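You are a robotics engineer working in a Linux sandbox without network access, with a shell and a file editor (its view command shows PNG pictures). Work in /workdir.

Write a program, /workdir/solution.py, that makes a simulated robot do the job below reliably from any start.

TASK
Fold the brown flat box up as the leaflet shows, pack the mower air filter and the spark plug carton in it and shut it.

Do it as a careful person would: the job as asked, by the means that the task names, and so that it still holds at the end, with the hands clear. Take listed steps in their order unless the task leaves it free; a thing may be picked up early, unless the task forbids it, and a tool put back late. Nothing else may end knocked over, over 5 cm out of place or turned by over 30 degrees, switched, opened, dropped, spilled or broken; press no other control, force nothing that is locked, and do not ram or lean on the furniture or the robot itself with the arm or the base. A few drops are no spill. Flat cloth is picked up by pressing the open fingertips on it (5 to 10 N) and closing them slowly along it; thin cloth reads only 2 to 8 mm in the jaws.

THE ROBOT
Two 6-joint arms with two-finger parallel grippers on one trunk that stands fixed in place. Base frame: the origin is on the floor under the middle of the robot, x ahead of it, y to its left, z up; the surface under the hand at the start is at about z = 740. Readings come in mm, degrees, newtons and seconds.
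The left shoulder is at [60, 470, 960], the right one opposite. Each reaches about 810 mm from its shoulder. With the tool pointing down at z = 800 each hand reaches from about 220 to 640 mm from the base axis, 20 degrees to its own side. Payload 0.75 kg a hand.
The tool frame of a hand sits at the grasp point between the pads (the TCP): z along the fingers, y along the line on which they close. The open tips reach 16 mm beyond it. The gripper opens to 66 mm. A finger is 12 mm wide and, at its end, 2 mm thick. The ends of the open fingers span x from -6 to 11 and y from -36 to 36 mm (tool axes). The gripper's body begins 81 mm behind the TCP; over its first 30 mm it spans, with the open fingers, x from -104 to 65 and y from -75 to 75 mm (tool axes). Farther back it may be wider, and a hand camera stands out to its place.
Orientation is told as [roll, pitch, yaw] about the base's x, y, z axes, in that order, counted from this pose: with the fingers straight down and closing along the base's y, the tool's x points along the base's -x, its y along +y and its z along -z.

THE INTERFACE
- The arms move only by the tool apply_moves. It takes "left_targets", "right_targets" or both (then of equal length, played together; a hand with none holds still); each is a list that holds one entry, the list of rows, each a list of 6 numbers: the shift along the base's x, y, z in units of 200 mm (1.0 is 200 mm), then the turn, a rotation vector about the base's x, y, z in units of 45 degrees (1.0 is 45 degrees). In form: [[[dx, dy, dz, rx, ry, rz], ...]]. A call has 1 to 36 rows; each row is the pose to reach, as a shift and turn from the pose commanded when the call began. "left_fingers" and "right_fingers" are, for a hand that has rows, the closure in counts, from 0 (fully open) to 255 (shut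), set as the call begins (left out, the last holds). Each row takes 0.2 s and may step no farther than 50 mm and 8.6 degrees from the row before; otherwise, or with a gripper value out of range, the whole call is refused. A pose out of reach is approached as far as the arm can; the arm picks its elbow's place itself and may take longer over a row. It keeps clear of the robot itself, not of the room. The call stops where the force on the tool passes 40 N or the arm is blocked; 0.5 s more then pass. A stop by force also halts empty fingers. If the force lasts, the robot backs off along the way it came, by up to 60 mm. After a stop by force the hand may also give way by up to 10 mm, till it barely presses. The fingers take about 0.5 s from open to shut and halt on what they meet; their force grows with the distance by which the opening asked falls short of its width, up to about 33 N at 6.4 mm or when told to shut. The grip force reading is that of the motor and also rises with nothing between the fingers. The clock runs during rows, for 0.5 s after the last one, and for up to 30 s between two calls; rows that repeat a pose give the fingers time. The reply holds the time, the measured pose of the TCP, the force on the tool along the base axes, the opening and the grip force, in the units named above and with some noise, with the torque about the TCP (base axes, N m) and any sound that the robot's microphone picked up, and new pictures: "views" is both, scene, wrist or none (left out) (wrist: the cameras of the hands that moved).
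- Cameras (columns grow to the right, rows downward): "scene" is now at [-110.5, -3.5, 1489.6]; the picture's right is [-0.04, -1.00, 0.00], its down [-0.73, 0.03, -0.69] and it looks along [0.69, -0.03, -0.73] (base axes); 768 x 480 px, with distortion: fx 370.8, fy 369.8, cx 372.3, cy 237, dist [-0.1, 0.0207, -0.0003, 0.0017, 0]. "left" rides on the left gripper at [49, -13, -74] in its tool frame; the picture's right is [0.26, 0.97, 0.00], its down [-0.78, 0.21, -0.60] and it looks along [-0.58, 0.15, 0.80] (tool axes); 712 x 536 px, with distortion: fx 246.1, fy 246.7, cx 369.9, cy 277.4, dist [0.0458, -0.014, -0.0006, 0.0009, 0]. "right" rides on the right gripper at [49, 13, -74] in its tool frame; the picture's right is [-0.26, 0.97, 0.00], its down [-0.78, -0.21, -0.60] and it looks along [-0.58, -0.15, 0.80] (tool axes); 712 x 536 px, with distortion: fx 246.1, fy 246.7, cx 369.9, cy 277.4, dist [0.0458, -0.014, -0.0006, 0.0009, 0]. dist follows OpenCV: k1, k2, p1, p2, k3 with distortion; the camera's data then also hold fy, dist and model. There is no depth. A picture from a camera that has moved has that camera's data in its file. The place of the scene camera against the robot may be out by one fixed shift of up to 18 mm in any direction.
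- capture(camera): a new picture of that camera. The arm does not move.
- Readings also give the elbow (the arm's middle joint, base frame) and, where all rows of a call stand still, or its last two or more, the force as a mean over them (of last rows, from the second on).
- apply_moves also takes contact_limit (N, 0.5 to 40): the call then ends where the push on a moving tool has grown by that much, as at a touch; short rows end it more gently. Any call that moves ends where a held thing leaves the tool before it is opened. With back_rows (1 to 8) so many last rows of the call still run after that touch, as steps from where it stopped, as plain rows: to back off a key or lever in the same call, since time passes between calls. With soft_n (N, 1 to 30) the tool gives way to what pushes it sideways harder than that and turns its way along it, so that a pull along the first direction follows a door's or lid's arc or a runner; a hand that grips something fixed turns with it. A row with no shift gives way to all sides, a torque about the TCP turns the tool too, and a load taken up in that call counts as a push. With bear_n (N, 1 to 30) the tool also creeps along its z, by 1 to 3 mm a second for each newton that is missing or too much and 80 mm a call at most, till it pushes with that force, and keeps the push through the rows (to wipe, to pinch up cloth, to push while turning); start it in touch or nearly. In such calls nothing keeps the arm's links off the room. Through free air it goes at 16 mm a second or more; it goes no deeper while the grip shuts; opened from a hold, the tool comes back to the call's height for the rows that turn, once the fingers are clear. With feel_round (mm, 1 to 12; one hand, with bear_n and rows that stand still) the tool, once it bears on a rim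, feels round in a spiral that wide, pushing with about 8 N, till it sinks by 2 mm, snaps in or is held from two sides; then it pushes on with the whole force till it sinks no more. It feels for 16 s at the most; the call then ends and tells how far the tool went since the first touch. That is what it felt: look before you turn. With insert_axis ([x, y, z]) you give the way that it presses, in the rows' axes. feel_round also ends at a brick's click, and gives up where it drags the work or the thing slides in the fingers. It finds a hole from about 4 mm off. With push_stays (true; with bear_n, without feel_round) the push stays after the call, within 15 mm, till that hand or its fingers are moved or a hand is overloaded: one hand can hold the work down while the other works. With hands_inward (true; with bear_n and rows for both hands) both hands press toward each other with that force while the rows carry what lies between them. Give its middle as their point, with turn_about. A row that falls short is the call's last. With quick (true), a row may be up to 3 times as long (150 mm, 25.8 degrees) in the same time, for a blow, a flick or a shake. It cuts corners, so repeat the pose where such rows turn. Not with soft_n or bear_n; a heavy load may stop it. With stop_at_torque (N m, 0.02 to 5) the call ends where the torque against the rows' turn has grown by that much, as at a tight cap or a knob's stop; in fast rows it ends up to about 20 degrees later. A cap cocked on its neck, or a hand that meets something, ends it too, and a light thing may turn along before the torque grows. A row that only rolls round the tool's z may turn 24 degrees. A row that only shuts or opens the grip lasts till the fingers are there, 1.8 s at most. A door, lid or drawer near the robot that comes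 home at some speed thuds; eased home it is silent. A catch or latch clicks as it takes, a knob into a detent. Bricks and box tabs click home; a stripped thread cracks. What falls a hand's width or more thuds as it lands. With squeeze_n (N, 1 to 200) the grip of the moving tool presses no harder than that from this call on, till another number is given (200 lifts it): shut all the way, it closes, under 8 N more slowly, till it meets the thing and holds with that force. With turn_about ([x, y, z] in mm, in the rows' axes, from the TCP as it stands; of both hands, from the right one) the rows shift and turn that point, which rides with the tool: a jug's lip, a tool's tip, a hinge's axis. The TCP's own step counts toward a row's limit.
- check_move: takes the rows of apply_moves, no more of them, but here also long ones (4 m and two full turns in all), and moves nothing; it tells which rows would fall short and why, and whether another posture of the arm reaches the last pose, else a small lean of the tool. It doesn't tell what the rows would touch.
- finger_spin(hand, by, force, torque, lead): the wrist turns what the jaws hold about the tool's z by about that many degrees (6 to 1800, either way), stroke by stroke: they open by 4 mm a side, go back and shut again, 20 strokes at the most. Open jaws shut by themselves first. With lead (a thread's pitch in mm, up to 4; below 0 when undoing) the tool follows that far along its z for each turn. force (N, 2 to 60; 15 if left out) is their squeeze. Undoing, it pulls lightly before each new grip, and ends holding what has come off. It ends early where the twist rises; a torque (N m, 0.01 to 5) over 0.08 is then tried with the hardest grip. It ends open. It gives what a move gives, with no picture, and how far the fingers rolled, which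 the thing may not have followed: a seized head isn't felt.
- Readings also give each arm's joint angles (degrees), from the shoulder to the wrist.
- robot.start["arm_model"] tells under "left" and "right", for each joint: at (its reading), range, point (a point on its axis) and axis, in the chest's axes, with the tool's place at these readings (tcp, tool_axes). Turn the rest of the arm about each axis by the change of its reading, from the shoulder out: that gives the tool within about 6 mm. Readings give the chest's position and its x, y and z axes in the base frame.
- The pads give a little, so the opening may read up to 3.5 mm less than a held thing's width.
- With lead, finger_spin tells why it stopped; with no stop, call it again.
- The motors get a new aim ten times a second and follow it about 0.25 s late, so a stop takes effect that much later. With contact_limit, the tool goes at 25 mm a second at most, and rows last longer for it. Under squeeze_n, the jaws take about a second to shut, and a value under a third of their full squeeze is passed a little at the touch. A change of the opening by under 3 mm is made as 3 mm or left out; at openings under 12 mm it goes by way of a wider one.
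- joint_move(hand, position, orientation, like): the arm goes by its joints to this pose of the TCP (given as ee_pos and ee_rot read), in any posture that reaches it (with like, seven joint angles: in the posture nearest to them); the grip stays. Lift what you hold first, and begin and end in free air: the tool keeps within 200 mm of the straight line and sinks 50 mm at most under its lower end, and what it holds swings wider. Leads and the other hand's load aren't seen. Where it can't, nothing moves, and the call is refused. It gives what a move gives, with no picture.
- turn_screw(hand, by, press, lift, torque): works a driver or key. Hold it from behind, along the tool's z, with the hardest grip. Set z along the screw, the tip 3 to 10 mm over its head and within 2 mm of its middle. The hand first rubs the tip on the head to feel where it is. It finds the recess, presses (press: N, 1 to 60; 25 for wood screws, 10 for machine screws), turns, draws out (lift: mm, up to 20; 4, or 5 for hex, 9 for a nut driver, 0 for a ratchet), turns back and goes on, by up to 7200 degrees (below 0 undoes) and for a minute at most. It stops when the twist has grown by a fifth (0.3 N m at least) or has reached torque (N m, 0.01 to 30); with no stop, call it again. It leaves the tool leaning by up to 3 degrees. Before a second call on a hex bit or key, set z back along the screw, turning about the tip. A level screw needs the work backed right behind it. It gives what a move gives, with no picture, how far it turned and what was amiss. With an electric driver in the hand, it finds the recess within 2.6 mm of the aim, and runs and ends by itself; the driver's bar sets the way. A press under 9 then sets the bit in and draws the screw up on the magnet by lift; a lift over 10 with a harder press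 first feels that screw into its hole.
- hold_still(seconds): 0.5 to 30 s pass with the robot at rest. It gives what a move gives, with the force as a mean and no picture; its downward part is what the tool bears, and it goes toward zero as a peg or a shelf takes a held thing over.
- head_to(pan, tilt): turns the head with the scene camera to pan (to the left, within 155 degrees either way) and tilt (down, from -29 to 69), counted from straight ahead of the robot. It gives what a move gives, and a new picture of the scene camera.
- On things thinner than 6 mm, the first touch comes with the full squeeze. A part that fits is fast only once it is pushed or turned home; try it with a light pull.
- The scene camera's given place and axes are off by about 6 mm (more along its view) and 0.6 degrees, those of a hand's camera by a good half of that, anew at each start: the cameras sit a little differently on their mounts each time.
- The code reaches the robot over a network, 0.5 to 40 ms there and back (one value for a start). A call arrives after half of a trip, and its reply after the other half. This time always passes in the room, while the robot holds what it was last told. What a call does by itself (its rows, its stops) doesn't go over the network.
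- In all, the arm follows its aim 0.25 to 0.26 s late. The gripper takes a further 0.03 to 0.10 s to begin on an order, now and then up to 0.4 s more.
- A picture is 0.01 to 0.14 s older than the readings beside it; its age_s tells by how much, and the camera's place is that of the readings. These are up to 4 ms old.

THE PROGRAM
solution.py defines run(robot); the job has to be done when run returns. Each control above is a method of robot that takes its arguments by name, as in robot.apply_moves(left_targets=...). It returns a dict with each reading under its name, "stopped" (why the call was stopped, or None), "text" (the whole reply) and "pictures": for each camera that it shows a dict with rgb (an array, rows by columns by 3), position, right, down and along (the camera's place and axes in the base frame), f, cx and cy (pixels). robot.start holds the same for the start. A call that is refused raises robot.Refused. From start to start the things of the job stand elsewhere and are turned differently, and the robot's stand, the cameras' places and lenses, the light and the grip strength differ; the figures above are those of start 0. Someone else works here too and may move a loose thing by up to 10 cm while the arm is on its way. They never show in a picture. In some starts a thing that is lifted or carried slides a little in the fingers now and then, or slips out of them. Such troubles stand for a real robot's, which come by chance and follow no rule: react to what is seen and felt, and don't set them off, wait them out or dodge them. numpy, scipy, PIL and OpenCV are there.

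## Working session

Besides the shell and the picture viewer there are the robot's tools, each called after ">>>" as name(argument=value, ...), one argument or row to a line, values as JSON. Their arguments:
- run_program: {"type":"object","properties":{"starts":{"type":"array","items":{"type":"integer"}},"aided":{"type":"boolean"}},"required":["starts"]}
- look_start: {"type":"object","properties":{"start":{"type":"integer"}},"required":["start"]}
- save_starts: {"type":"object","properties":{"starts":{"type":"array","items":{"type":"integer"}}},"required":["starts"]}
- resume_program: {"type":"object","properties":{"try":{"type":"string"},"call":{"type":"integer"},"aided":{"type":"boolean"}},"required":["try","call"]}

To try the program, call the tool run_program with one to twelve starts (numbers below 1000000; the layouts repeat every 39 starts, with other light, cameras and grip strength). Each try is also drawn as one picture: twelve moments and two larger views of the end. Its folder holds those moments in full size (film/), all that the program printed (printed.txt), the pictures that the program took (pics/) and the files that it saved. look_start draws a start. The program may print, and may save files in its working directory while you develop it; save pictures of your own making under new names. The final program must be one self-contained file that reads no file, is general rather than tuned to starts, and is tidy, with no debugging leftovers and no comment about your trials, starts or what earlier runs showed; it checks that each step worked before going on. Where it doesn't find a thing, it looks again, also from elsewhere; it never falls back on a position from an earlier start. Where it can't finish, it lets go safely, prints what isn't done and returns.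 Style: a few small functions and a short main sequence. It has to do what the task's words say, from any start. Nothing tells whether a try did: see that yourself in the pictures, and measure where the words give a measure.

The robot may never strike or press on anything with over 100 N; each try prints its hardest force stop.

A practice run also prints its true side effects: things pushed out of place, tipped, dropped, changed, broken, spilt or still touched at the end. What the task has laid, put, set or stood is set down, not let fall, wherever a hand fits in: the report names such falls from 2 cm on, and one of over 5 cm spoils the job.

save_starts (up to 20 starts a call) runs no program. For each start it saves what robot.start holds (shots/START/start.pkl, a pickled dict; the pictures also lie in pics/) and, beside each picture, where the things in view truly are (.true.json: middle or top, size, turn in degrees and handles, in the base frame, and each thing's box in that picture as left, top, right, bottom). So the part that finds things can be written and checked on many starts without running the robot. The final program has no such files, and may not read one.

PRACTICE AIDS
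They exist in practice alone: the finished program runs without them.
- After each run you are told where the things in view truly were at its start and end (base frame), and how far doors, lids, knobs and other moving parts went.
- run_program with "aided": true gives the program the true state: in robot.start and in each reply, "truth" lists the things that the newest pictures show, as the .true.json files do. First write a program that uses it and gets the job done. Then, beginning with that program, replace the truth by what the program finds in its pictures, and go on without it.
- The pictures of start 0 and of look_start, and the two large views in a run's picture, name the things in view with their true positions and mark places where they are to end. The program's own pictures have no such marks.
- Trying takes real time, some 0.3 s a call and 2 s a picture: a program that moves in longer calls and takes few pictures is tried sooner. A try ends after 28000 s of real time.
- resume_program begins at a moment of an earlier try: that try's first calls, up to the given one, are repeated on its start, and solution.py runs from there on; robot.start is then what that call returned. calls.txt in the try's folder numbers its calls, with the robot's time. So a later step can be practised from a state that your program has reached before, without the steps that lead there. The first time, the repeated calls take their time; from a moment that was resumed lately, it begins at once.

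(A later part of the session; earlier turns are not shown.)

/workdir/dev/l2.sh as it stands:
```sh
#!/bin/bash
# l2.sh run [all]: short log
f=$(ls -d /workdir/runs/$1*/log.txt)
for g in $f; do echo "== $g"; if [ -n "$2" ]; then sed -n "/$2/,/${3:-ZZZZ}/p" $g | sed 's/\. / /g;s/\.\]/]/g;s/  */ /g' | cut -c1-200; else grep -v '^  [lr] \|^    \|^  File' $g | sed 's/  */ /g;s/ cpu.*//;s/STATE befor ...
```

>>> run_program(
  starts=[44,70,71,69],
  aided=true,
)

```text
start 44: the program ran to its end; ended at 1306 s after 669 calls; force stops 0; side effects: spares box lid is still touched; spares box flap is still touched; picture: runs/066_start44/film.png
truly, at the start (base frame, mm): brown flat box middle [342.0, 196.0, 741.0], turned 29.0 degrees; mower air filter middle [410.0, -107.0, 750.0], turned -73.0 degrees; brown flat box inside top [342.0, 197.0, 743.0], turned 29.0 degrees; spark plug carton middle [297.0, -127.0, 751.0], turned -179.0 degrees; brown flat box right back ear middle [393.0, 344.0, 741.0], turned to 0.0 degrees (shut 90.0, open 0.0); brown flat box right side middle [444.0, 252.0, 741.0], turned to 0.0 degrees (shut 90.0, open 0.0); brown flat box back wall middle [291.0, 289.0, 741.0], turned to -0.0 degrees (shut 90.0, open 0.0); brown flat box right lid wing middle [333.0, 431.0, 741.0], turned to 0.0 degrees (shut 90.0, open 0.0); brown flat box lid middle [242.0, 377.0, 741.0], turned to 0.0 degrees (shut 90.0, open 0.0); brown flat box left front ear middle [293.0, 45.0, 741.0], turned to -0.0 degrees (shut 90.0, open 0.0); brown flat box right front ear middle [496.0, 158.0, 741.0], turned to -0.0 degrees (shut 90.0, open 0.0); brown flat box left back ear middle [190.0, 232.0, 741.0], turned to 0.0 degrees (shut 90.0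, open 0.0); brown flat box front wall middle [394.0, 103.0, 741.0], turned to -0.0 degrees (shut 90.0, open 0.0); brown flat box left side middle [241.0, 139.0, 741.0], turned to 0.0 degrees (shut 90.0, open 0.0); brown flat box lid flap middle [196.0, 462.0, 741.0], turned to -0.0 degrees (shut 90.0, open 0.0); brown flat box inner wall middle [421.0, 54.0, 741.0], turned to 0.0 degrees (shut 90.0, open 0.0)
truly, at the end (base frame, mm): brown flat box middle [399.0, 55.0, 742.0], turned 3.0 degrees; mower air filter middle [481.0, -337.0, 750.0], turned -90.0 degrees; brown flat box inside top [398.0, 57.0, 743.0], turned 3.0 degrees; spark plug carton middle [302.0, -354.0, 751.0], turned 90.0 degrees; brown flat box lid flap middle [380.0, 358.0, 744.0], turned to 8.0 degrees (shut 90.0, open 0.0); brown flat box lid middle [386.0, 262.0, 741.0], turned to -0.0 degrees (shut 90.0, open 0.0); brown flat box right lid wing middle [474.0, 271.0, 760.0], turned to 86.7 degrees (shut 90.0, open 0.0); brown flat box left lid wing middle [298.0, 260.0, 760.0], turned to 88.5 degrees (shut 90.0, open 0.0); brown flat box back wall middle [392.0, 161.0, 742.0], turned to -0.0 degrees (shut 90.0, open 0.0); brown flat box right back ear middle [458.0, 138.0, 766.0], turned to 89.1 degrees (shut 90.0, open 0.0); brown flat box left back ear middle [330.0, 130.0, 766.0], turned to 89.5 degrees (shut 90.0, open 0.0); brown flat box right side middle [490.0, 61.0, 766.0], turned to 88.9 degrees (shut 90.0, open 0.0); brown flat box left side middle [307.0, 50.0, 766.0], turned to 89.0 degrees (shut 90.0, open 0.0); leaflet middle [640.0, 102.0, 873.0], turned -94.0 degrees; brown flat box inner wall middle [403.0, -19.0, 768.0], turned to 98.9 degrees (shut 90.0, open 0.0);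 brown flat box wall top middle [403.0, -23.0, 791.0], turned to 80.2 degrees (shut 90.0, open 0.0)
truly, parts that move: brown flat box right back ear turns from 90 (shut) to 0 (open) degrees: 0 at the start, -10.2 to 150.3 on the way, 89.1 at the end; brown flat box right side turns from 90 (shut) to 0 (open) degrees: 0 at the start, 0 to 139.5 on the way, 88.9 at the end; brown flat box back wall turns from 90 (shut) to 0 (open) degrees: -0 at the start, -1.2 to 0.4 on the way, -0 at the end; brown flat box right lid wing turns from 90 (shut) to 0 (open) degrees: 0 at the start, 0 to 145.7 on the way, 86.7 at the end; brown flat box lid turns from 90 (shut) to 0 (open) degrees: 0 at the start, -0.3 to 0.2 on the way, -0 at the end; brown flat box left front ear turns from 90 (shut) to 0 (open) degrees: -0 at the start, -19.7 to 146.5 on the way, 89.6 at the end; brown flat box right front ear turns from 90 (shut) to 0 (open) degrees: -0 at the start, -10.3 to 146.7 on the way, 89.6 at the end; brown flat box left back ear turns from 90 (shut) to 0 (open) degrees: 0 at the start, -19.7 to 154.5 on the way, 89.5 at the end
FAILED Refused('278 is not a number from 0 to 255')

start 70: the program ran to its end; ended at 1550 s after 773 calls; force stops 0; side effects: none; picture: runs/066_start70/film.png
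truly, at the start (base frame, mm): brown flat box middle [261.0, 80.0, 741.0], turned 10.0 degrees; mower air filter middle [444.0, -126.0, 750.0], turned 46.0 degrees; brown flat box inside top [261.0, 82.0, 743.0], turned 10.0 degrees; spark plug carton middle [342.0, -314.0, 751.0], turned -72.0 degrees; brown flat box right side middle [375.0, 100.0, 741.0], turned to 0.0 degrees (shut 90.0, open 0.0); brown flat box right back ear middle [357.0, 204.0, 741.0], turned to 0.0 degrees (shut 90.0, open 0.0); brown flat box back wall middle [243.0, 185.0, 741.0], turned to -0.0 degrees (shut 90.0, open 0.0); brown flat box right front ear middle [394.0, -6.0, 741.0], turned to -0.0 degrees (shut 90.0, open 0.0); brown flat box front wall middle [279.0, -25.0, 741.0], turned to -0.0 degrees (shut 90.0, open 0.0); brown flat box wall top middle [284.0, -52.0, 741.0], turned to -0.0 degrees (shut 90.0, open 0.0); brown flat box inner wall middle [289.0, -79.0, 741.0], turned to -0.0 degrees (shut 90.0, open 0.0); brown flat box right lid wing middle [329.0, 305.0, 741.0], turned to 0.0 degrees (shut 90.0, open 0.0); brown flat box lid middle [225.0, 284.0, 741.0], turned to -0.0 degrees (shut 90.0, open 0.0); leaflet middle [671.0, 186.0, 873.0], turned -101.0 degrees; brown flat box lid flap middle [209.0, 379.0, 741.0], turned to 0.0 degrees (shut 90.0, open 0.0)
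truly, at the end (base frame, mm): brown flat box middle [368.0, 33.0, 741.0], turned -1.0 degrees; mower air filter middle [390.0, 38.0, 753.0], turned 89.0 degrees; brown flat box inside top [369.0, 35.0, 743.0], turned -1.0 degrees; brown flat box back wall middle [370.0, 116.0, 766.0], turned to 88.2 degrees (shut 90.0, open 0.0); brown flat box right back ear middle [434.0, 110.0, 766.0], turned to 89.5 degrees (shut 90.0, open 0.0); brown flat box wall top middle [367.0, -45.0, 790.0], turned to 92.4 degrees (shut 90.0, open 0.0); brown flat box front wall middle [367.0, -49.0, 766.0], turned to 89.4 degrees (shut 90.0, open 0.0); brown flat box lid middle [369.0, 40.0, 788.0], turned to 93.9 degrees (shut 90.0, open 0.0); brown flat box inner wall middle [367.0, -41.0, 766.0], turned to 86.8 degrees (shut 90.0, open 0.0); leaflet middle [671.0, 186.0, 873.0], turned -101.0 degrees; brown flat box right front ear middle [429.0, -46.0, 766.0], turned to 89.6 degrees (shut 90.0, open 0.0); brown flat box left lid wing middle [281.0, 39.0, 769.0], turned to 87.9 degrees (shut 90.0, open 0.0); brown flat box left side middle [277.0, 35.0, 766.0], turned to 89.5 degrees (shut 90.0, open 0.0)
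truly, parts that move: brown flat box right side turns from 90 (shut) to 0 (open) degrees: 0 at the start, 0 to 137.4 on the way, 90.7 at the end; brown flat box right back ear turns from 90 (shut) to 0 (open) degrees: 0 at the start, -5.9 to 151.5 on the way, 89.5 at the end; brown flat box back wall turns from 90 (shut) to 0 (open) degrees: -0 at the start, -1.5 to 90.5 on the way, 88.2 at the end; brown flat box right front ear turns from 90 (shut) to 0 (open) degrees: -0 at the start, -5.9 to 146.5 on the way, 89.6 at the end; brown flat box front wall turns from 90 (shut) to 0 (open) degrees: -0 at the start, -1.5 to 92.7 on the way, 89.4 at the end; brown flat box wall top turns from 90 (shut) to 0 (open) degrees: -0 at the start, -0.1 to 98.6 on the way, 92.4 at the end; brown flat box inner wall turns from 90 (shut) to 0 (open) degrees: -0 at the start, -0 to 108.3 on the way, 86.8 at the end; brown flat box right lid wing turns from 90 (shut) to 0 (open) degrees: 0 at the start, 0 to 151.6 on the way, 90.3 at the end
done

start 71: the program ran to its end; ended at 1550 s after 798 calls; force stops 0; side effects: none; picture: runs/066_start71/film.png
truly, at the start (base frame, mm): brown flat box middle [351.0, -9.0, 741.0], turned 22.0 degrees; mower air filter middle [505.0, -251.0, 750.0], turned -115.0 degrees; brown flat box inside top [350.0, -7.0, 743.0], turned 22.0 degrees; spark plug carton middle [294.0, -255.0, 751.0], turned 153.0 degrees; brown flat box back wall middle [311.0, 90.0, 741.0], turned to -0.0 degrees (shut 90.0, open 0.0); brown flat box right side middle [458.0, 35.0, 741.0], turned to 0.0 degrees (shut 90.0, open 0.0); brown flat box right back ear middle [418.0, 133.0, 741.0], turned to 0.0 degrees (shut 90.0, open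 0.0); brown flat box left side middle [243.0, -53.0, 741.0], turned to 0.0 degrees (shut 90.0, open 0.0); brown flat box front wall middle [391.0, -107.0, 741.0], turned to -0.0 degrees (shut 90.0, open 0.0); brown flat box left back ear middle [204.0, 45.0, 741.0], turned to 0.0 degrees (shut 90.0, open 0.0); brown flat box lid middle [273.0, 183.0, 741.0], turned to -0.0 degrees (shut 90.0, open 0.0); brown flat box wall top middle [401.0, -133.0, 741.0], turned to -0.0 degrees (shut 90.0, open 0.0); brown flat box right front ear middle [499.0, -65.0, 741.0], turned to -0.0 degrees (shut 90.0, open 0.0); brown flat box right lid wing middle [370.0, 226.0, 741.0], turned to 0.0 degrees (shut 90.0, open 0.0); brown flat box left front ear middle [284.0, -152.0, 741.0], turned to -0.0 degrees (shut 90.0, open 0.0); brown flat box inner wall middle [412.0, -158.0, 741.0], turned to -0.0 degrees (shut 90.0, open 0.0)
truly, at the end (base frame, mm): brown flat box middle [367.0, 35.0, 741.0], turned -2.0 degrees; mower air filter middle [387.0, 41.0, 753.0], turned -91.0 degrees; brown flat box inside top [367.0, 36.0, 743.0], turned -2.0 degrees; brown flat box back wall middle [370.0, 117.0, 766.0], turned to 87.5 degrees (shut 90.0, open 0.0); brown flat box right back ear middle [433.0, 111.0, 766.0], turned to 89.5 degrees (shut 90.0, open 0.0); brown flat box wall top middle [365.0, -44.0, 791.0], turned to 89.4 degrees (shut 90.0, open 0.0); brown flat box lid middle [367.0, 42.0, 788.0], turned to 94.3 degrees (shut 90.0, open 0.0); brown flat box front wall middle [365.0, -47.0, 766.0], turned to 89.4 degrees (shut 90.0, open 0.0); brown flat box inner wall middle [365.0, -40.0, 766.0], turned to 89.8 degrees (shut 90.0, open 0.0); brown flat box left lid wing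 middle [280.0, 42.0, 769.0], turned to 88.5 degrees (shut 90.0, open 0.0); brown flat box right front ear middle [427.0, -46.0, 766.0], turned to 89.6 degrees (shut 90.0, open 0.0); brown flat box lid flap middle [365.0, -36.0, 765.0], turned to 85.4 degrees (shut 90.0, open 0.0); brown flat box left side middle [276.0, 37.0, 766.0], turned to 89.6 degrees (shut 90.0, open 0.0)
truly, parts that move: brown flat box back wall turns from 90 (shut) to 0 (open) degrees: -0 at the start, -0.7 to 90.5 on the way, 87.5 at the end; brown flat box right side turns from 90 (shut) to 0 (open) degrees: 0 at the start, 0 to 140 on the way, 90.8 at the end; brown flat box right back ear turns from 90 (shut) to 0 (open) degrees: 0 at the start, -11.2 to 150.5 on the way, 89.5 at the end; brown flat box left side turns from 90 (shut) to 0 (open) degrees: 0 at the start, 0 to 140.8 on the way, 89.6 at the end; brown flat box front wall turns from 90 (shut) to 0 (open) degrees: -0 at the start, -3.6 to 92.8 on the way, 89.4 at the end; brown flat box left back ear turns from 90 (shut) to 0 (open) degrees: 0 at the start, -13 to 152.6 on the way, 90.1 at the end; brown flat box lid turns from 90 (shut) to 0 (open) degrees: -0 at the start, -0.2 to 94.3 on the way, 94.3 at the end; brown flat box wall top turns from 90 (shut) to 0 (open) degrees: -0 at the start, -0.1 to 97.4 on the way, 89.4 at the end
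done

start 69: the program ran to its end; ended at 1633 s after 817 calls; force stops 0; side effects: none; picture: runs/066_start69/film.png
truly, at the start (base frame, mm): brown flat box middle [331.0, 191.0, 741.0], turned -19.0 degrees; mower air filter middle [515.0, -110.0, 750.0], turned -141.0 degrees; brown flat box inside top [331.0, 193.0, 743.0], turned -19.0 degrees; spark plug carton middle [350.0, -42.0, 751.0], turned 179.0 degrees; brown flat box inner wall middle [278.0, 39.0, 741.0], turned to 0.0 degrees (shut 90.0, open 0.0); brown flat box right front ear middle [405.0, 52.0, 741.0], turned to -0.0 degrees (shut 90.0, open 0.0); brown flat box wall top middle [287.0, 64.0, 741.0], turned to -0.0 degrees (shut 90.0, open 0.0); brown flat box front wall middle [296.0, 91.0, 741.0], turned to -0.0 degrees (shut 90.0, open 0.0); brown flat box back wall middle [365.0, 292.0, 741.0], turned to -0.0 degrees (shut 90.0, open 0.0); brown flat box right side middle [440.0, 153.0, 741.0], turned to 0.0 degrees (shut 90.0, open 0.0); brown flat box right back ear middle [475.0, 253.0, 741.0], turned to 0.0 degrees (shut 90.0, open 0.0); brown flat box left side middle [221.0, 229.0, 741.0], turned to 0.0 degrees (shut 90.0, open 0.0); brown flat box left back ear middle [256.0, 329.0, 741.0], turned to 0.0 degrees (shut 90.0, open 0.0); brown flat box lid middle [398.0, 387.0, 741.0], turned to 0.0 degrees (shut 90.0, open 0.0); leaflet middle [635.0, 277.0, 873.0], turned -93.0 degrees; brown flat box right lid wing middle [499.0, 356.0, 741.0], turned to 0.0 degrees (shut 90.0, open 0.0)
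truly, at the end (base frame, mm): brown flat box middle [368.0, 37.0, 741.0], turned 0.0 degrees; mower air filter middle [390.0, 43.0, 753.0], turned -90.0 degrees; brown flat box inside top [368.0, 39.0, 743.0], turned 0.0 degrees; spark plug carton middle [232.0, -306.0, 751.0], turned 93.0 degrees; brown flat box lid flap middle [369.0, 266.0, 894.0], turned to 60.5 degrees (shut 90.0, open 0.0); brown flat box wall top middle [368.0, -41.0, 791.0], turned to 81.4 degrees (shut 90.0, open 0.0); brown flat box front wall middle [368.0, -45.0, 766.0], turned to 89.5 degrees (shut 90.0, open 0.0); brown flat box inner wall middle [368.0, -38.0, 767.0], turned to 97.6 degrees (shut 90.0, open 0.0); brown flat box right front ear middle [430.0, -42.0, 766.0], turned to 89.6 degrees (shut 90.0, open 0.0); brown flat box left side middle [276.0, 38.0, 766.0], turned to 89.2 degrees (shut 90.0, open 0.0); brown flat box lid middle [369.0, 214.0, 824.0], turned to 2.3 degrees (shut 90.0, open 0.0); brown flat box left lid wing middle [282.0, 204.0, 840.0], turned to 89.0 degrees (shut 90.0, open 0.0); brown flat box right side middle [460.0, 37.0, 766.0], turned to 89.2 degrees (shut 90.0, open 0.0); brown flat box right lid wing middle [457.0, 203.0, 840.0], turned to 85.3 degrees (shut 90.0, open 0.0); brown flat box left back ear middle [304.0, 116.0, 766.0], turned to 90.0 degrees (shut 90.0, open 0.0); brown flat box right back ear middle [433.0, 115.0, 766.0], turned to 89.8 degrees (shut 90.0, open 0.0)
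truly, parts that move: brown flat box inner wall turns from 90 (shut) to 0 (open) degrees: 0 at the start, 0 to 106.8 on the way, 97.6 at the end; brown flat box right front ear turns from 90 (shut) to 0 (open) degrees: -0 at the start, -9.2 to 146.3 on the way, 89.6 at the end; brown flat box wall top turns from 90 (shut) to 0 (open) degrees: -0 at the start, -0.1 to 98.7 on the way, 81.4 at the end; brown flat box front wall turns from 90 (shut) to 0 (open) degrees: -0 at the start, -1.1 to 92.6 on the way, 89.5 at the end; brown flat box back wall turns from 90 (shut) to 0 (open) degrees: -0 at the start, -1.2 to 90.5 on the way, 39.5 at the end; brown flat box right side turns from 90 (shut) to 0 (open) degrees: 0 at the start, 0 to 139 on the way, 89.2 at the end; brown flat box right back ear turns from 90 (shut) to 0 (open) degrees: 0 at the start, -9.2 to 150.2 on the way, 89.8 at the end; brown flat box left side turns from 90 (shut) to 0 (open) degrees: 0 at the start, 0 to 145.8 on the way, 89.2 at the end
FAILED Trouble('the spark plug carton is not found')
```

```bash
cd /workdir; dev/l3.sh 066_; dev/l2.sh 066_start44 'before pinch flap' | cut -c1-170 | grep -v '^ File\|~~\|^ [a-z_]*[(:]' | tail -32
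```

```text
066_start44 
[survey 0 t0] CAL left True CAL right True 
[clear_space 29 t63] carry@31 carry@52 
[fold_sides 69 t127] side+@69: -0 6 7 10 31 71 79 84 side-@219: 8 30 71 81 84 
[fold_ears 310 t559] fold_ear@324 fold_ear@339 fold_ear@357 fold_ear@367 
[roll_front 379 t769] raise_front@388 push_over@418 (slip) seat_inner_wall@437 <click, click> 
[crease_lid 450 t915] wing+@460: 7 17 28 !!wing+=34 69 87 wing-@560: 11 (slip) 22 37 72 88 flap@650: -5 !!flap=8 
[end 668 t1305]
066_start69 
[survey 0 t0] CAL left True CAL right True 
[clear_space 29 t64] carry@31 carry@50 
[fold_sides 69 t132] turn_box@69 side+@89: 6 9 37 !!side+=30 69 75 83 side-@210: 10 30 72 80 84 
[fold_ears 299 t545] fold_ear@314 fold_ear@329 fold_ear@347 fold_ear@360 
[roll_front 372 t757] raise_front@381 push_over@408 (slip) seat_inner_wall@427 <click, click> 
[crease_lid 440 t900] wing+@449: 12 !!wing+=5 9 11 11 7 13 26 !!wing+=33 68 85 wing-@623: 13 (slip) 28 72 88 flap@692: 10 (slip) 32 60 
[raise_lid 743 t1487] lift_lid@753 
[pack 780 t1572] carry@782 carry@802 noitem[103] noitem[104] noitem[105] noitem[106] <run_path>.Trouble: the spark plug carton is not found 
[end 816 t1632]
066_start70 
[survey 0 t0] CAL left True CAL right False CAL left True CAL right True 
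[clear_space 55 t122] carry@57 
[fold_sides 73 t152] side+@83: 5 10 37 (slip) 65 82 side-@180: 10 31 (slip) 70 78 84 
[fold_ears 268 t505] fold_ear@282 fold_ear@297 fold_ear@314 fold_ear@324 
[roll_front 336 t714] raise_front@345 push_over@371 seat_inner_wall@388 <click, click> 
[crease_lid 402 t855] wing+@412: 5 26 45 70 90 wing-@511: 10 30 73 85 flap@578: 8 31 57 58 65 
[raise_lid 660 t1312] lift_lid@672 
[pack 696 t1396] carry@698 carry@715 
[shut_lid 733 t1462] tip_lid@736 tuck_flap@750 DONE 
[end 772 t1547]
066_start71 
[survey 0 t0] CAL left True CAL right True 
[clear_space 29 t62] carry@32 
[fold_sides 50 t94] side+@70: 3 10 35 71 78 (slip) 83 side-@189: 5 27 69 81 83 
[fold_ears 276 t483] fold_ear@290 fold_ear@305 fold_ear@324 fold_ear@334 
[roll_front 346 t694] raise_front@356 push_over@382 seat_inner_wall@400 <click, click> 
[crease_lid 411 t832] wing+@420: 3 13 26 70 83 91 wing-@538: 11 32 69 97 !!wing-=89 flap@606: 2 9 42 !!flap=35 !!wing-=89 48 63 
[raise_lid 686 t1316] lift_lid@696 !!wing-=89 
[pack 723 t1400] carry@725 carry@742 
[shut_lid 760 t1464] !!wing-=89 tip_lid@763 tuck_flap@777 !!wing-=88 DONE 
[end 797 t1547]
 l [ -5 270 31] [ -4 332 32] e [-4 -2 -0] P 0 F [ 2 -0 2] w 61.9 t 1279 
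 l [ -0 271 9] [ -0 333 6] e [-0 -0 0] P 0 F [ 1 -0 3] w 61.9 t 1280 
 l [ -1 271 4] [ -1 333 1] e [-1 -0 1] P 0 F [ 0 -0 8] w 61.9 t 1281 
 l [ -1 272 4] [ -1 334 1] e [-1 0 1] P 24 F [ 2 -2 20] w 61.6 t 1283 
 l [ -1 277 4] [ -1 325 1] e [-1 3 1] P 24 F [-2 4 18] w 48.2 t 1284 B[395, 69, 742]4
 l [ -1 281 4] [ -1 320 18] e [-1 9 1] P 24 F [-1 9 20] w 41.8 g 10 t 1287 B[396, 68, 742]4 flap=23.6
 l [ -3 275 4] [ -3 311 16] e [-2 2 -0] P 7 F [-8 4 11] w 37.8 t 1292 B[396, 62, 741]4 flap=8.0
 l [ 1 266 4] [ 2 330 20] e [ 1 -5 -0] P 7 F [ 1 -5 8] w 65.7 t 1293 B[399, 54, 742]4
 l [ 0 281 20] [ 0 345 37] e [ 0 -0 -4] P 0 F [ 0 0 -4] w 65.9 t 1295 B[399, 55, 742]3
 l [ 1 235 174] [ 0 301 173] e [0 1 3] P 0 F [ 0 1 -3] w 65.9 t 1297 
LOOK [80, 81] ok 427/3 184/6 [405.7 57 3.6] flap=-5 | TRUE B[399, 55, 742]3 !!flap=8 cpu 1.1
STATE before pinch flap 0 40.8 105.0 2 call 663 clock 1297.3 real 1796
 l [ -1 271 33] [ -1 282 32] e [-1 0 -0] P 0 F [-2 1 3] w 11.0 t 1301 
 l [ 1 271 10] [ 1 280 10] e [ 1 -1 1] P 0 F [ 1 -1 3] w 9.5 t 1303 
 l [ 1 271 4] [ 1 280 4] e [ 1 -0 2] P 0 F [ 0 -0 7] w 9.5 t 1304 
 l [ 1 271 4] [ 1 280 4] e [ 1 -0 1] P 26 F [ 6 -2 22] w 9.0 t 1306 
Traceback (most recent call last):
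Refused: 278 is not a number from 0 to 255

STATE before end call 668 clock 1305.7 real 1804
PEEK [82] 
```

```bash
cd /workdir && dev/l2.sh 066_start69 'before carry spark' 'before fold_sides' | cut -c1-170 | head -40; grep -n 'C\[' runs/066_start69/log.txt | sed 's/  */ /g' | cut -c1-200 | tail -22; dev/l2.sh 066_start69 'before pack' | grep ITEM
```

```text
== /workdir/runs/066_start69/log.txt
STATE before carry spark plug carton call 50 clock 94.6 real 91
 r [ 80 -197 94] [ 95 -240 94] e [-1 -1 -2] P 0 F [-0 -4 1] w 45.5 t 104 
ITEM [7] right spark plug carton (array([349.1, -37.5]), 180) | TRUE ([350.0, -42.0, 751.0], 179.0)
 r [ 83 -195 34] [ 98 -238 34] e [ 0 -1 -0] P 0 F [-3 -5 2] w 45.5 t 106 
ITEM [8] right spark plug carton (array([363.3, -37.4]), 179) | TRUE ([350.0, -42.0, 751.0], 179.0)
 r [ 83 -193 6] [ 97 -236 6] e [-0 1 -0] P 0 F [ 4 9 -3] w 45.5 t 111 
 r [ 85 -199 8] [ 95 -231 7] e [-1 1 2] P 0 F [ 2 4 -4] w 33.7 t 112 
 r [ 86 -205 38] [ 93 -225 38] e [-1 0 -2] P 0 F [ 0 2 -4] w 21.4 g 6 t 115 C[349, -41, 780]180
 r [ 158 -505 40] [ 137 -512 39] e [-0 -1 -0] P 0 F [ 4 2 -4] w 21.4 g 6 t 121 C[302, -341, 781]90
 r [ 156 -506 5] [ 135 -513 5] e [-2 -2 -1] P 0 F [-1 -2 9] w 21.6 g 6 t 123 C[299, -341, 751]90
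 r [ 156 -506 4] [ 135 -513 4] e [-2 -2 -2] P 2 F [-1 -2 9] w 21.4 g 7 t 124 
 r [ 159 -505 3] [ 126 -516 4] e [-5 -3 -2] P 0 F [ -8 -10 26] w 35.0 t 125 
 r [ 164 -504 109] [ 129 -517 109] e [-1 -3 -1] P 0 F [-0 1 -6] w 37.5 t 127 
 r [ 204 -581 243] [ 192 -546 243] e [-2 -2 -1] P 0 F [ 1 1 -4] w 37.5 t 132 
ITEM [9] scene spark plug carton (array([ 301.3, -335.8]), 88) | TRUE ([299.0, -341.0, 751.0], 90.0)
STATE before fold_sides call 69 clock 132.0 real 125
STATE before carry spark plug carton call 802 clock 1608.7 real 2176
 r [ -47 -376 92] [ -91 -375 93] e [-2 -0 -4] P 0 F [ 0 -1 4] w 44.1 t 1614 
ITEM [101] right spark plug carton (array([ 302.3, -334.8]), -91) | TRUE ([299.0, -341.0, 751.0], 90.0)
 r [ -44 -374 34] [ -88 -373 33] e [ 0 1 -0] P 0 F [1 0 3] w 44.1 t 1616 C[232, -306, 751]93
ITEM [102] right spark plug carton (array([ 233 , -299.2]), 95) | TRUE ([232.0, -306.0, 751.0], 93.0)
 r [ -49 -374 32] [ -87 -374 32] e [-1 0 -2] P 0 F [-3 -1 2] w 38.1 t 1618 
 r [ -50 -373 112] [ -88 -373 112] e [-3 1 2] P 0 F [-0 1 -4] w 38.1 t 1620 
 r [ -35 -464 247] [ -35 -426 247] e [-3 -3 3] P 0 F [ 1 -0 -4] w 38.1 t 1624 
ITEM [103] scene spark plug carton None | TRUE ([232.0, -306.0, 751.0], 93.0)
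 r [ 28 -325 200] [ 28 -259 199] e [ 1 0 -5] P 0 F [-5 -4 -0] w 66.0 t 1627 
ITEM [104] right spark plug carton None | TRUE ([232.0, -306.0, 751.0], 93.0)
 r [ 96 -196 208] [ 96 -130 209] e [-1 -1 5] P 0 F [-6 -6 -2] w 66.0 t 1630 
ITEM [105] right spark plug carton None | TRUE ([232.0, -306.0, 751.0], 93.0)
 r [ -52 -173 206] [ -52 -107 206] e [1 2 2] P 0 F [5 7 1] w 66.0 t 1632 
ITEM [106] right spark plug carton None | TRUE ([232.0, -306.0, 751.0], 93.0)
Traceback (most recent call last):
 File "solution.py", line 1674, in run
 try: main(rig);note('DONE');print('done')
 ~~~~^^^^^
 File "solution.py", line 1679, in main
 steps(rig,survey)
 ~~~~~^^^^^^^^^^^^
 File "solution.py", line 1670, in steps
2: l [336. 366. 242.] [336. 432. 242.] e [-0. -1. -2.] P 0 F [ 5. -2. 2.] w 66.0 t 3 B[331, 191, 741]-19 F[515, -110, 750]-141 C[350, -42, 751]179
45: r [ 86. -205. 38.] [ 93. -225. 38.] e [-1. 0. -2.] P 0 F [ 0. 2. -4.] w 21.4 g 6 t 115 C[349, -41, 780]180
46: r [ 158. -505. 40.] [ 137. -512. 39.] e [-0. -1. -0.] P 0 F [ 4. 2. -4.] w 21.4 g 6 t 121 C[302, -341, 781]90
47: r [ 156. -506. 5.] [ 135. -513. 5.] e [-2. -2. -1.] P 0 F [-1. -2. 9.] w 21.6 g 6 t 123 C[299, -341, 751]90
716: r [ -44. -374. 34.] [ -88. -373. 33.] e [ 0. 1. -0.] P 0 F [1. 0. 3.] w 44.1 t 1616 C[232, -306, 751]93
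ITEM [94] scene air filter (array([ 484.1, -339 ]), -91) | TRUE ([482.0, -342.0, 750.0], -90.0)
ITEM [96] right air filter (array([ 485 , -336.8]), 90) | TRUE ([482.0, -342.0, 750.0], -90.0)
ITEM [97] right air filter (array([ 484.9, -337.1]), 89) | TRUE ([482.0, -342.0, 750.0], -90.0)
ITEM [98] scene air filter (array([392.9, 47.6]), 89) | TRUE ([390.0, 43.0, 753.0], -90.0)
ITEM [99] scene spark plug carton (array([ 301.9, -335.8]), 88) | TRUE ([299.0, -341.0, 751.0], 90.0)
ITEM [101] right spark plug carton (array([ 302.3, -334.8]), -91) | TRUE ([299.0, -341.0, 751.0], 90.0)
ITEM [102] right spark plug carton (array([ 233 , -299.2]), 95) | TRUE ([232.0, -306.0, 751.0], 93.0)
ITEM [103] scene spark plug carton None | TRUE ([232.0, -306.0, 751.0], 93.0)
ITEM [104] right spark plug carton None | TRUE ([232.0, -306.0, 751.0], 93.0)
ITEM [105] right spark plug carton None | TRUE ([232.0, -306.0, 751.0], 93.0)
ITEM [106] right spark plug carton None | TRUE ([232.0, -306.0, 751.0], 93.0)
```

```bash
cd /workdir && dev/l2.sh 066_start69 'before pinch wing+' | awk '/STATE before pinch/{n++;k=0} {k++} n>=2&&n<=7&&k>=4' | cut -c1-150 | grep -v ' P 7 \| P 0 .* w 6[56]'
```

```text
 l [ 72 221 4] [137 221 3] e [1 0 1] P 21 F [ 1 -0 17] w 65.3 t 948 
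 l [ 73 221 4] [128 221 3] e [ 1 -0 1] P 21 F [ 2 -1 15] w 55.3 g 11 t 949 B[325, -4, 742]0
 l [ 74 221 4] [118 221 14] e [1 0 1] P 21 F [ 3 -3 14] w 44.7 t 952 B[324, -4, 742]1 wing+=5.7
 l [ 75 221 4] [106 221 18] e [ 2 0 -0] P 21 F [-3 1 24] w 33.7 t 953 B[325, -4, 742]0
 l [ 76 221 4] [ 93 221 18] e [ 3 -0 -2] P 21 F [-4 3 24] w 21.9 t 955 B[326, -4, 742]0
 l [ 76 221 4] [ 87 221 18] e [ 5 -0 -2] P 21 F [-1 2 25] w 17.3 t 957 
LOOK [58, 59] ok 272/1 232/2 [324 0.7 0.7] wing+=9 | TRUE B[323, -4, 742]1 cpu 1.3
 l [ 72 220 4] [138 220 3] e [ 1 -1 1] P 21 F [-2 -0 16] w 65.8 t 990 B[323, -5, 742]1
 l [ 73 220 4] [128 220 3] e [ 1 -1 1] P 21 F [ 5 -4 14] w 55.5 g 11 t 991 B[324, -5, 742]0
 l [ 75 222 4] [119 222 14] e [1 1 1] P 21 F [ 3 -2 8] w 44.5 t 993 B[322, -4, 742]1 wing+=6.4
 l [ 76 222 4] [107 222 18] e [ 3 1 -1] P 21 F [-2 -0 24] w 33.5 t 995 B[323, -4, 742]1
 l [ 78 221 4] [ 95 222 17] e [ 4 1 -2] P 21 F [-5 4 28] w 21.2 t 996 B[324, -4, 742]1
 l [ 77 222 4] [ 90 222 20] e [ 7 1 -0] P 21 F [ 2 -0 25] w 20.0 t 998 
LOOK [60, 61] ok 271/1 240/2 [322.1 1.2 1.8] wing+=11 | TRUE B[321, -4, 742]2 cpu 1.5
 l [ 72 220 4] [138 220 3] e [ 1 -1 1] P 21 F [ 3 -3 19] w 66.0 t 1031 B[322, -4, 742]2
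 l [ 72 220 4] [128 220 3] e [ 1 -1 1] P 21 F [ 5 -4 14] w 56.3 g 13 t 1032 
 l [ 75 221 4] [123 221 15] e [3 0 1] P 21 F [ 4 -2 12] w 49.1 g 7 t 1035 B[321, -4, 742]2 wing+=20.9
 l [ 76 222 4] [111 222 20] e [ 3 1 -0] P 21 F [-3 0 23] w 38.4 t 1036 B[320, -4, 742]3 wing+=7.2
 l [ 77 221 5] [ 99 221 21] e [ 4 0 -1] P 21 F [-2 1 23] w 26.9 t 1038 B[321, -4, 742]3
 l [ 78 222 4] [ 88 222 17] e [ 5 1 -3] P 21 F [-1 2 24] w 16.6 t 1040 B[322, -4, 742]2
LOOK [62, 63] ok 256/2 235/1 [321.2 1.8 2.8] wing+=11 | TRUE B[320, -3, 742]3 cpu 1.4
 l [ 74 220 4] [140 220 3] e [ 3 -1 1] P 21 F [ 2 -1 17] w 65.7 t 1073 
 l [ 75 220 4] [128 220 3] e [ 2 -1 1] P 21 F [ 4 -2 16] w 53.1 g 4 t 1074 B[321, -3, 742]3
 l [ 77 221 5] [122 221 14] e [5 1 1] P 21 F [ 8 -3 11] w 46.0 g 6 t 1076 B[319, -3, 742]3 wing+=21.8
 l [ 80 220 4] [111 220 19] e [ 6 -1 -1] P 21 F [ 1 -0 18] w 34.4 t 1077 B[317, -3, 742]4 wing+=6.8
 l [ 81 220 4] [ 98 220 18] e [ 7 -1 -2] P 21 F [ 1 1 22] w 21.9 t 1079 B[318, -3, 742]4 wing+=6.2
 l [ 81 220 4] [ 91 220 17] e [ 9 -1 -2] P 21 F [ 2 1 23] w 16.7 t 1081 
LOOK [64, 65] ok 248/2 234/1 [315.3 2.1 4.2] wing+=7 | TRUE B[314, -3, 742]4 cpu 1.3
 l [ 69 223 4] [135 223 2] e [-2 2 1] P 21 F [ 1 -0 22] w 66.0 t 1112 
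 l [ 69 223 4] [127 222 3] e [-1 2 1] P 21 F [ 2 -1 15] w 58.1 g 13 t 1113 B[315, -3, 742]4 wing+=6.9
 l [ 69 222 4] [125 222 16] e [-0 1 1] P 21 F [ 2 -2 16] w 56.6 g 12 t 1116 wing+=25.5
 l [ 73 222 4] [116 222 24] e [-0 1 -0] P 21 F [-8 1 26] w 47.2 t 1117 B[313, -3, 742]5 wing+=13.1
 l [ 76 222 5] [104 222 26] e [ 2 1 -2] P 21 F [-6 4 26] w 35.2 t 1119 B[315, -3, 742]5
 l [ 77 222 5] [ 92 222 22] e [ 4 1 -3] P 21 F [-1 2 22] w 22.7 t 1121 B[317, -3, 742]4
LOOK [66, 67] ok 263/2 230/2 [317.6 0.9 3.9] wing+=13 | TRUE B[316, -4, 742]4 cpu 1.3
 l [ 73 220 4] [139 221 3] e [ 2 -0 1] P 21 F [ 3 -2 20] w 65.7 t 1145 
 l [ 73 220 4] [127 220 4] e [ 1 -1 1] P 21 F [ 4 -3 16] w 53.8 g 6 t 1146 B[317, -4, 742]4 wing+=13.8
 l [ 76 221 4] [121 221 14] e [4 0 1] P 21 F [ 6 -5 10] w 46.3 g 6 t 1148 B[316, -5, 742]4 wing+=28.5
 l [ 79 221 4] [114 222 21] e [7 1 0] P 21 F [-1 3 28] w 38.7 g 6 t 1150 B[314, -5, 742]5 wing+=36.1
 l [ 79 221 5] [109 221 28] e [10 0 2] P 21 F [ 4 1 23] w 38.0 g 12 t 1151 wing+=48.7
 l [ 79 221 5] [102 221 34] e [10 -0 2] P 21 F [ 4 2 24] w 37.2 g 13 t 1153 wing+=61.2
LOOK [68, 69] ok 244/2 243/1 [314.5 -0.2 4.8] wing+=26 | TRUE B[313, -5, 742]5 !!wing+=33 cpu 1.3
```

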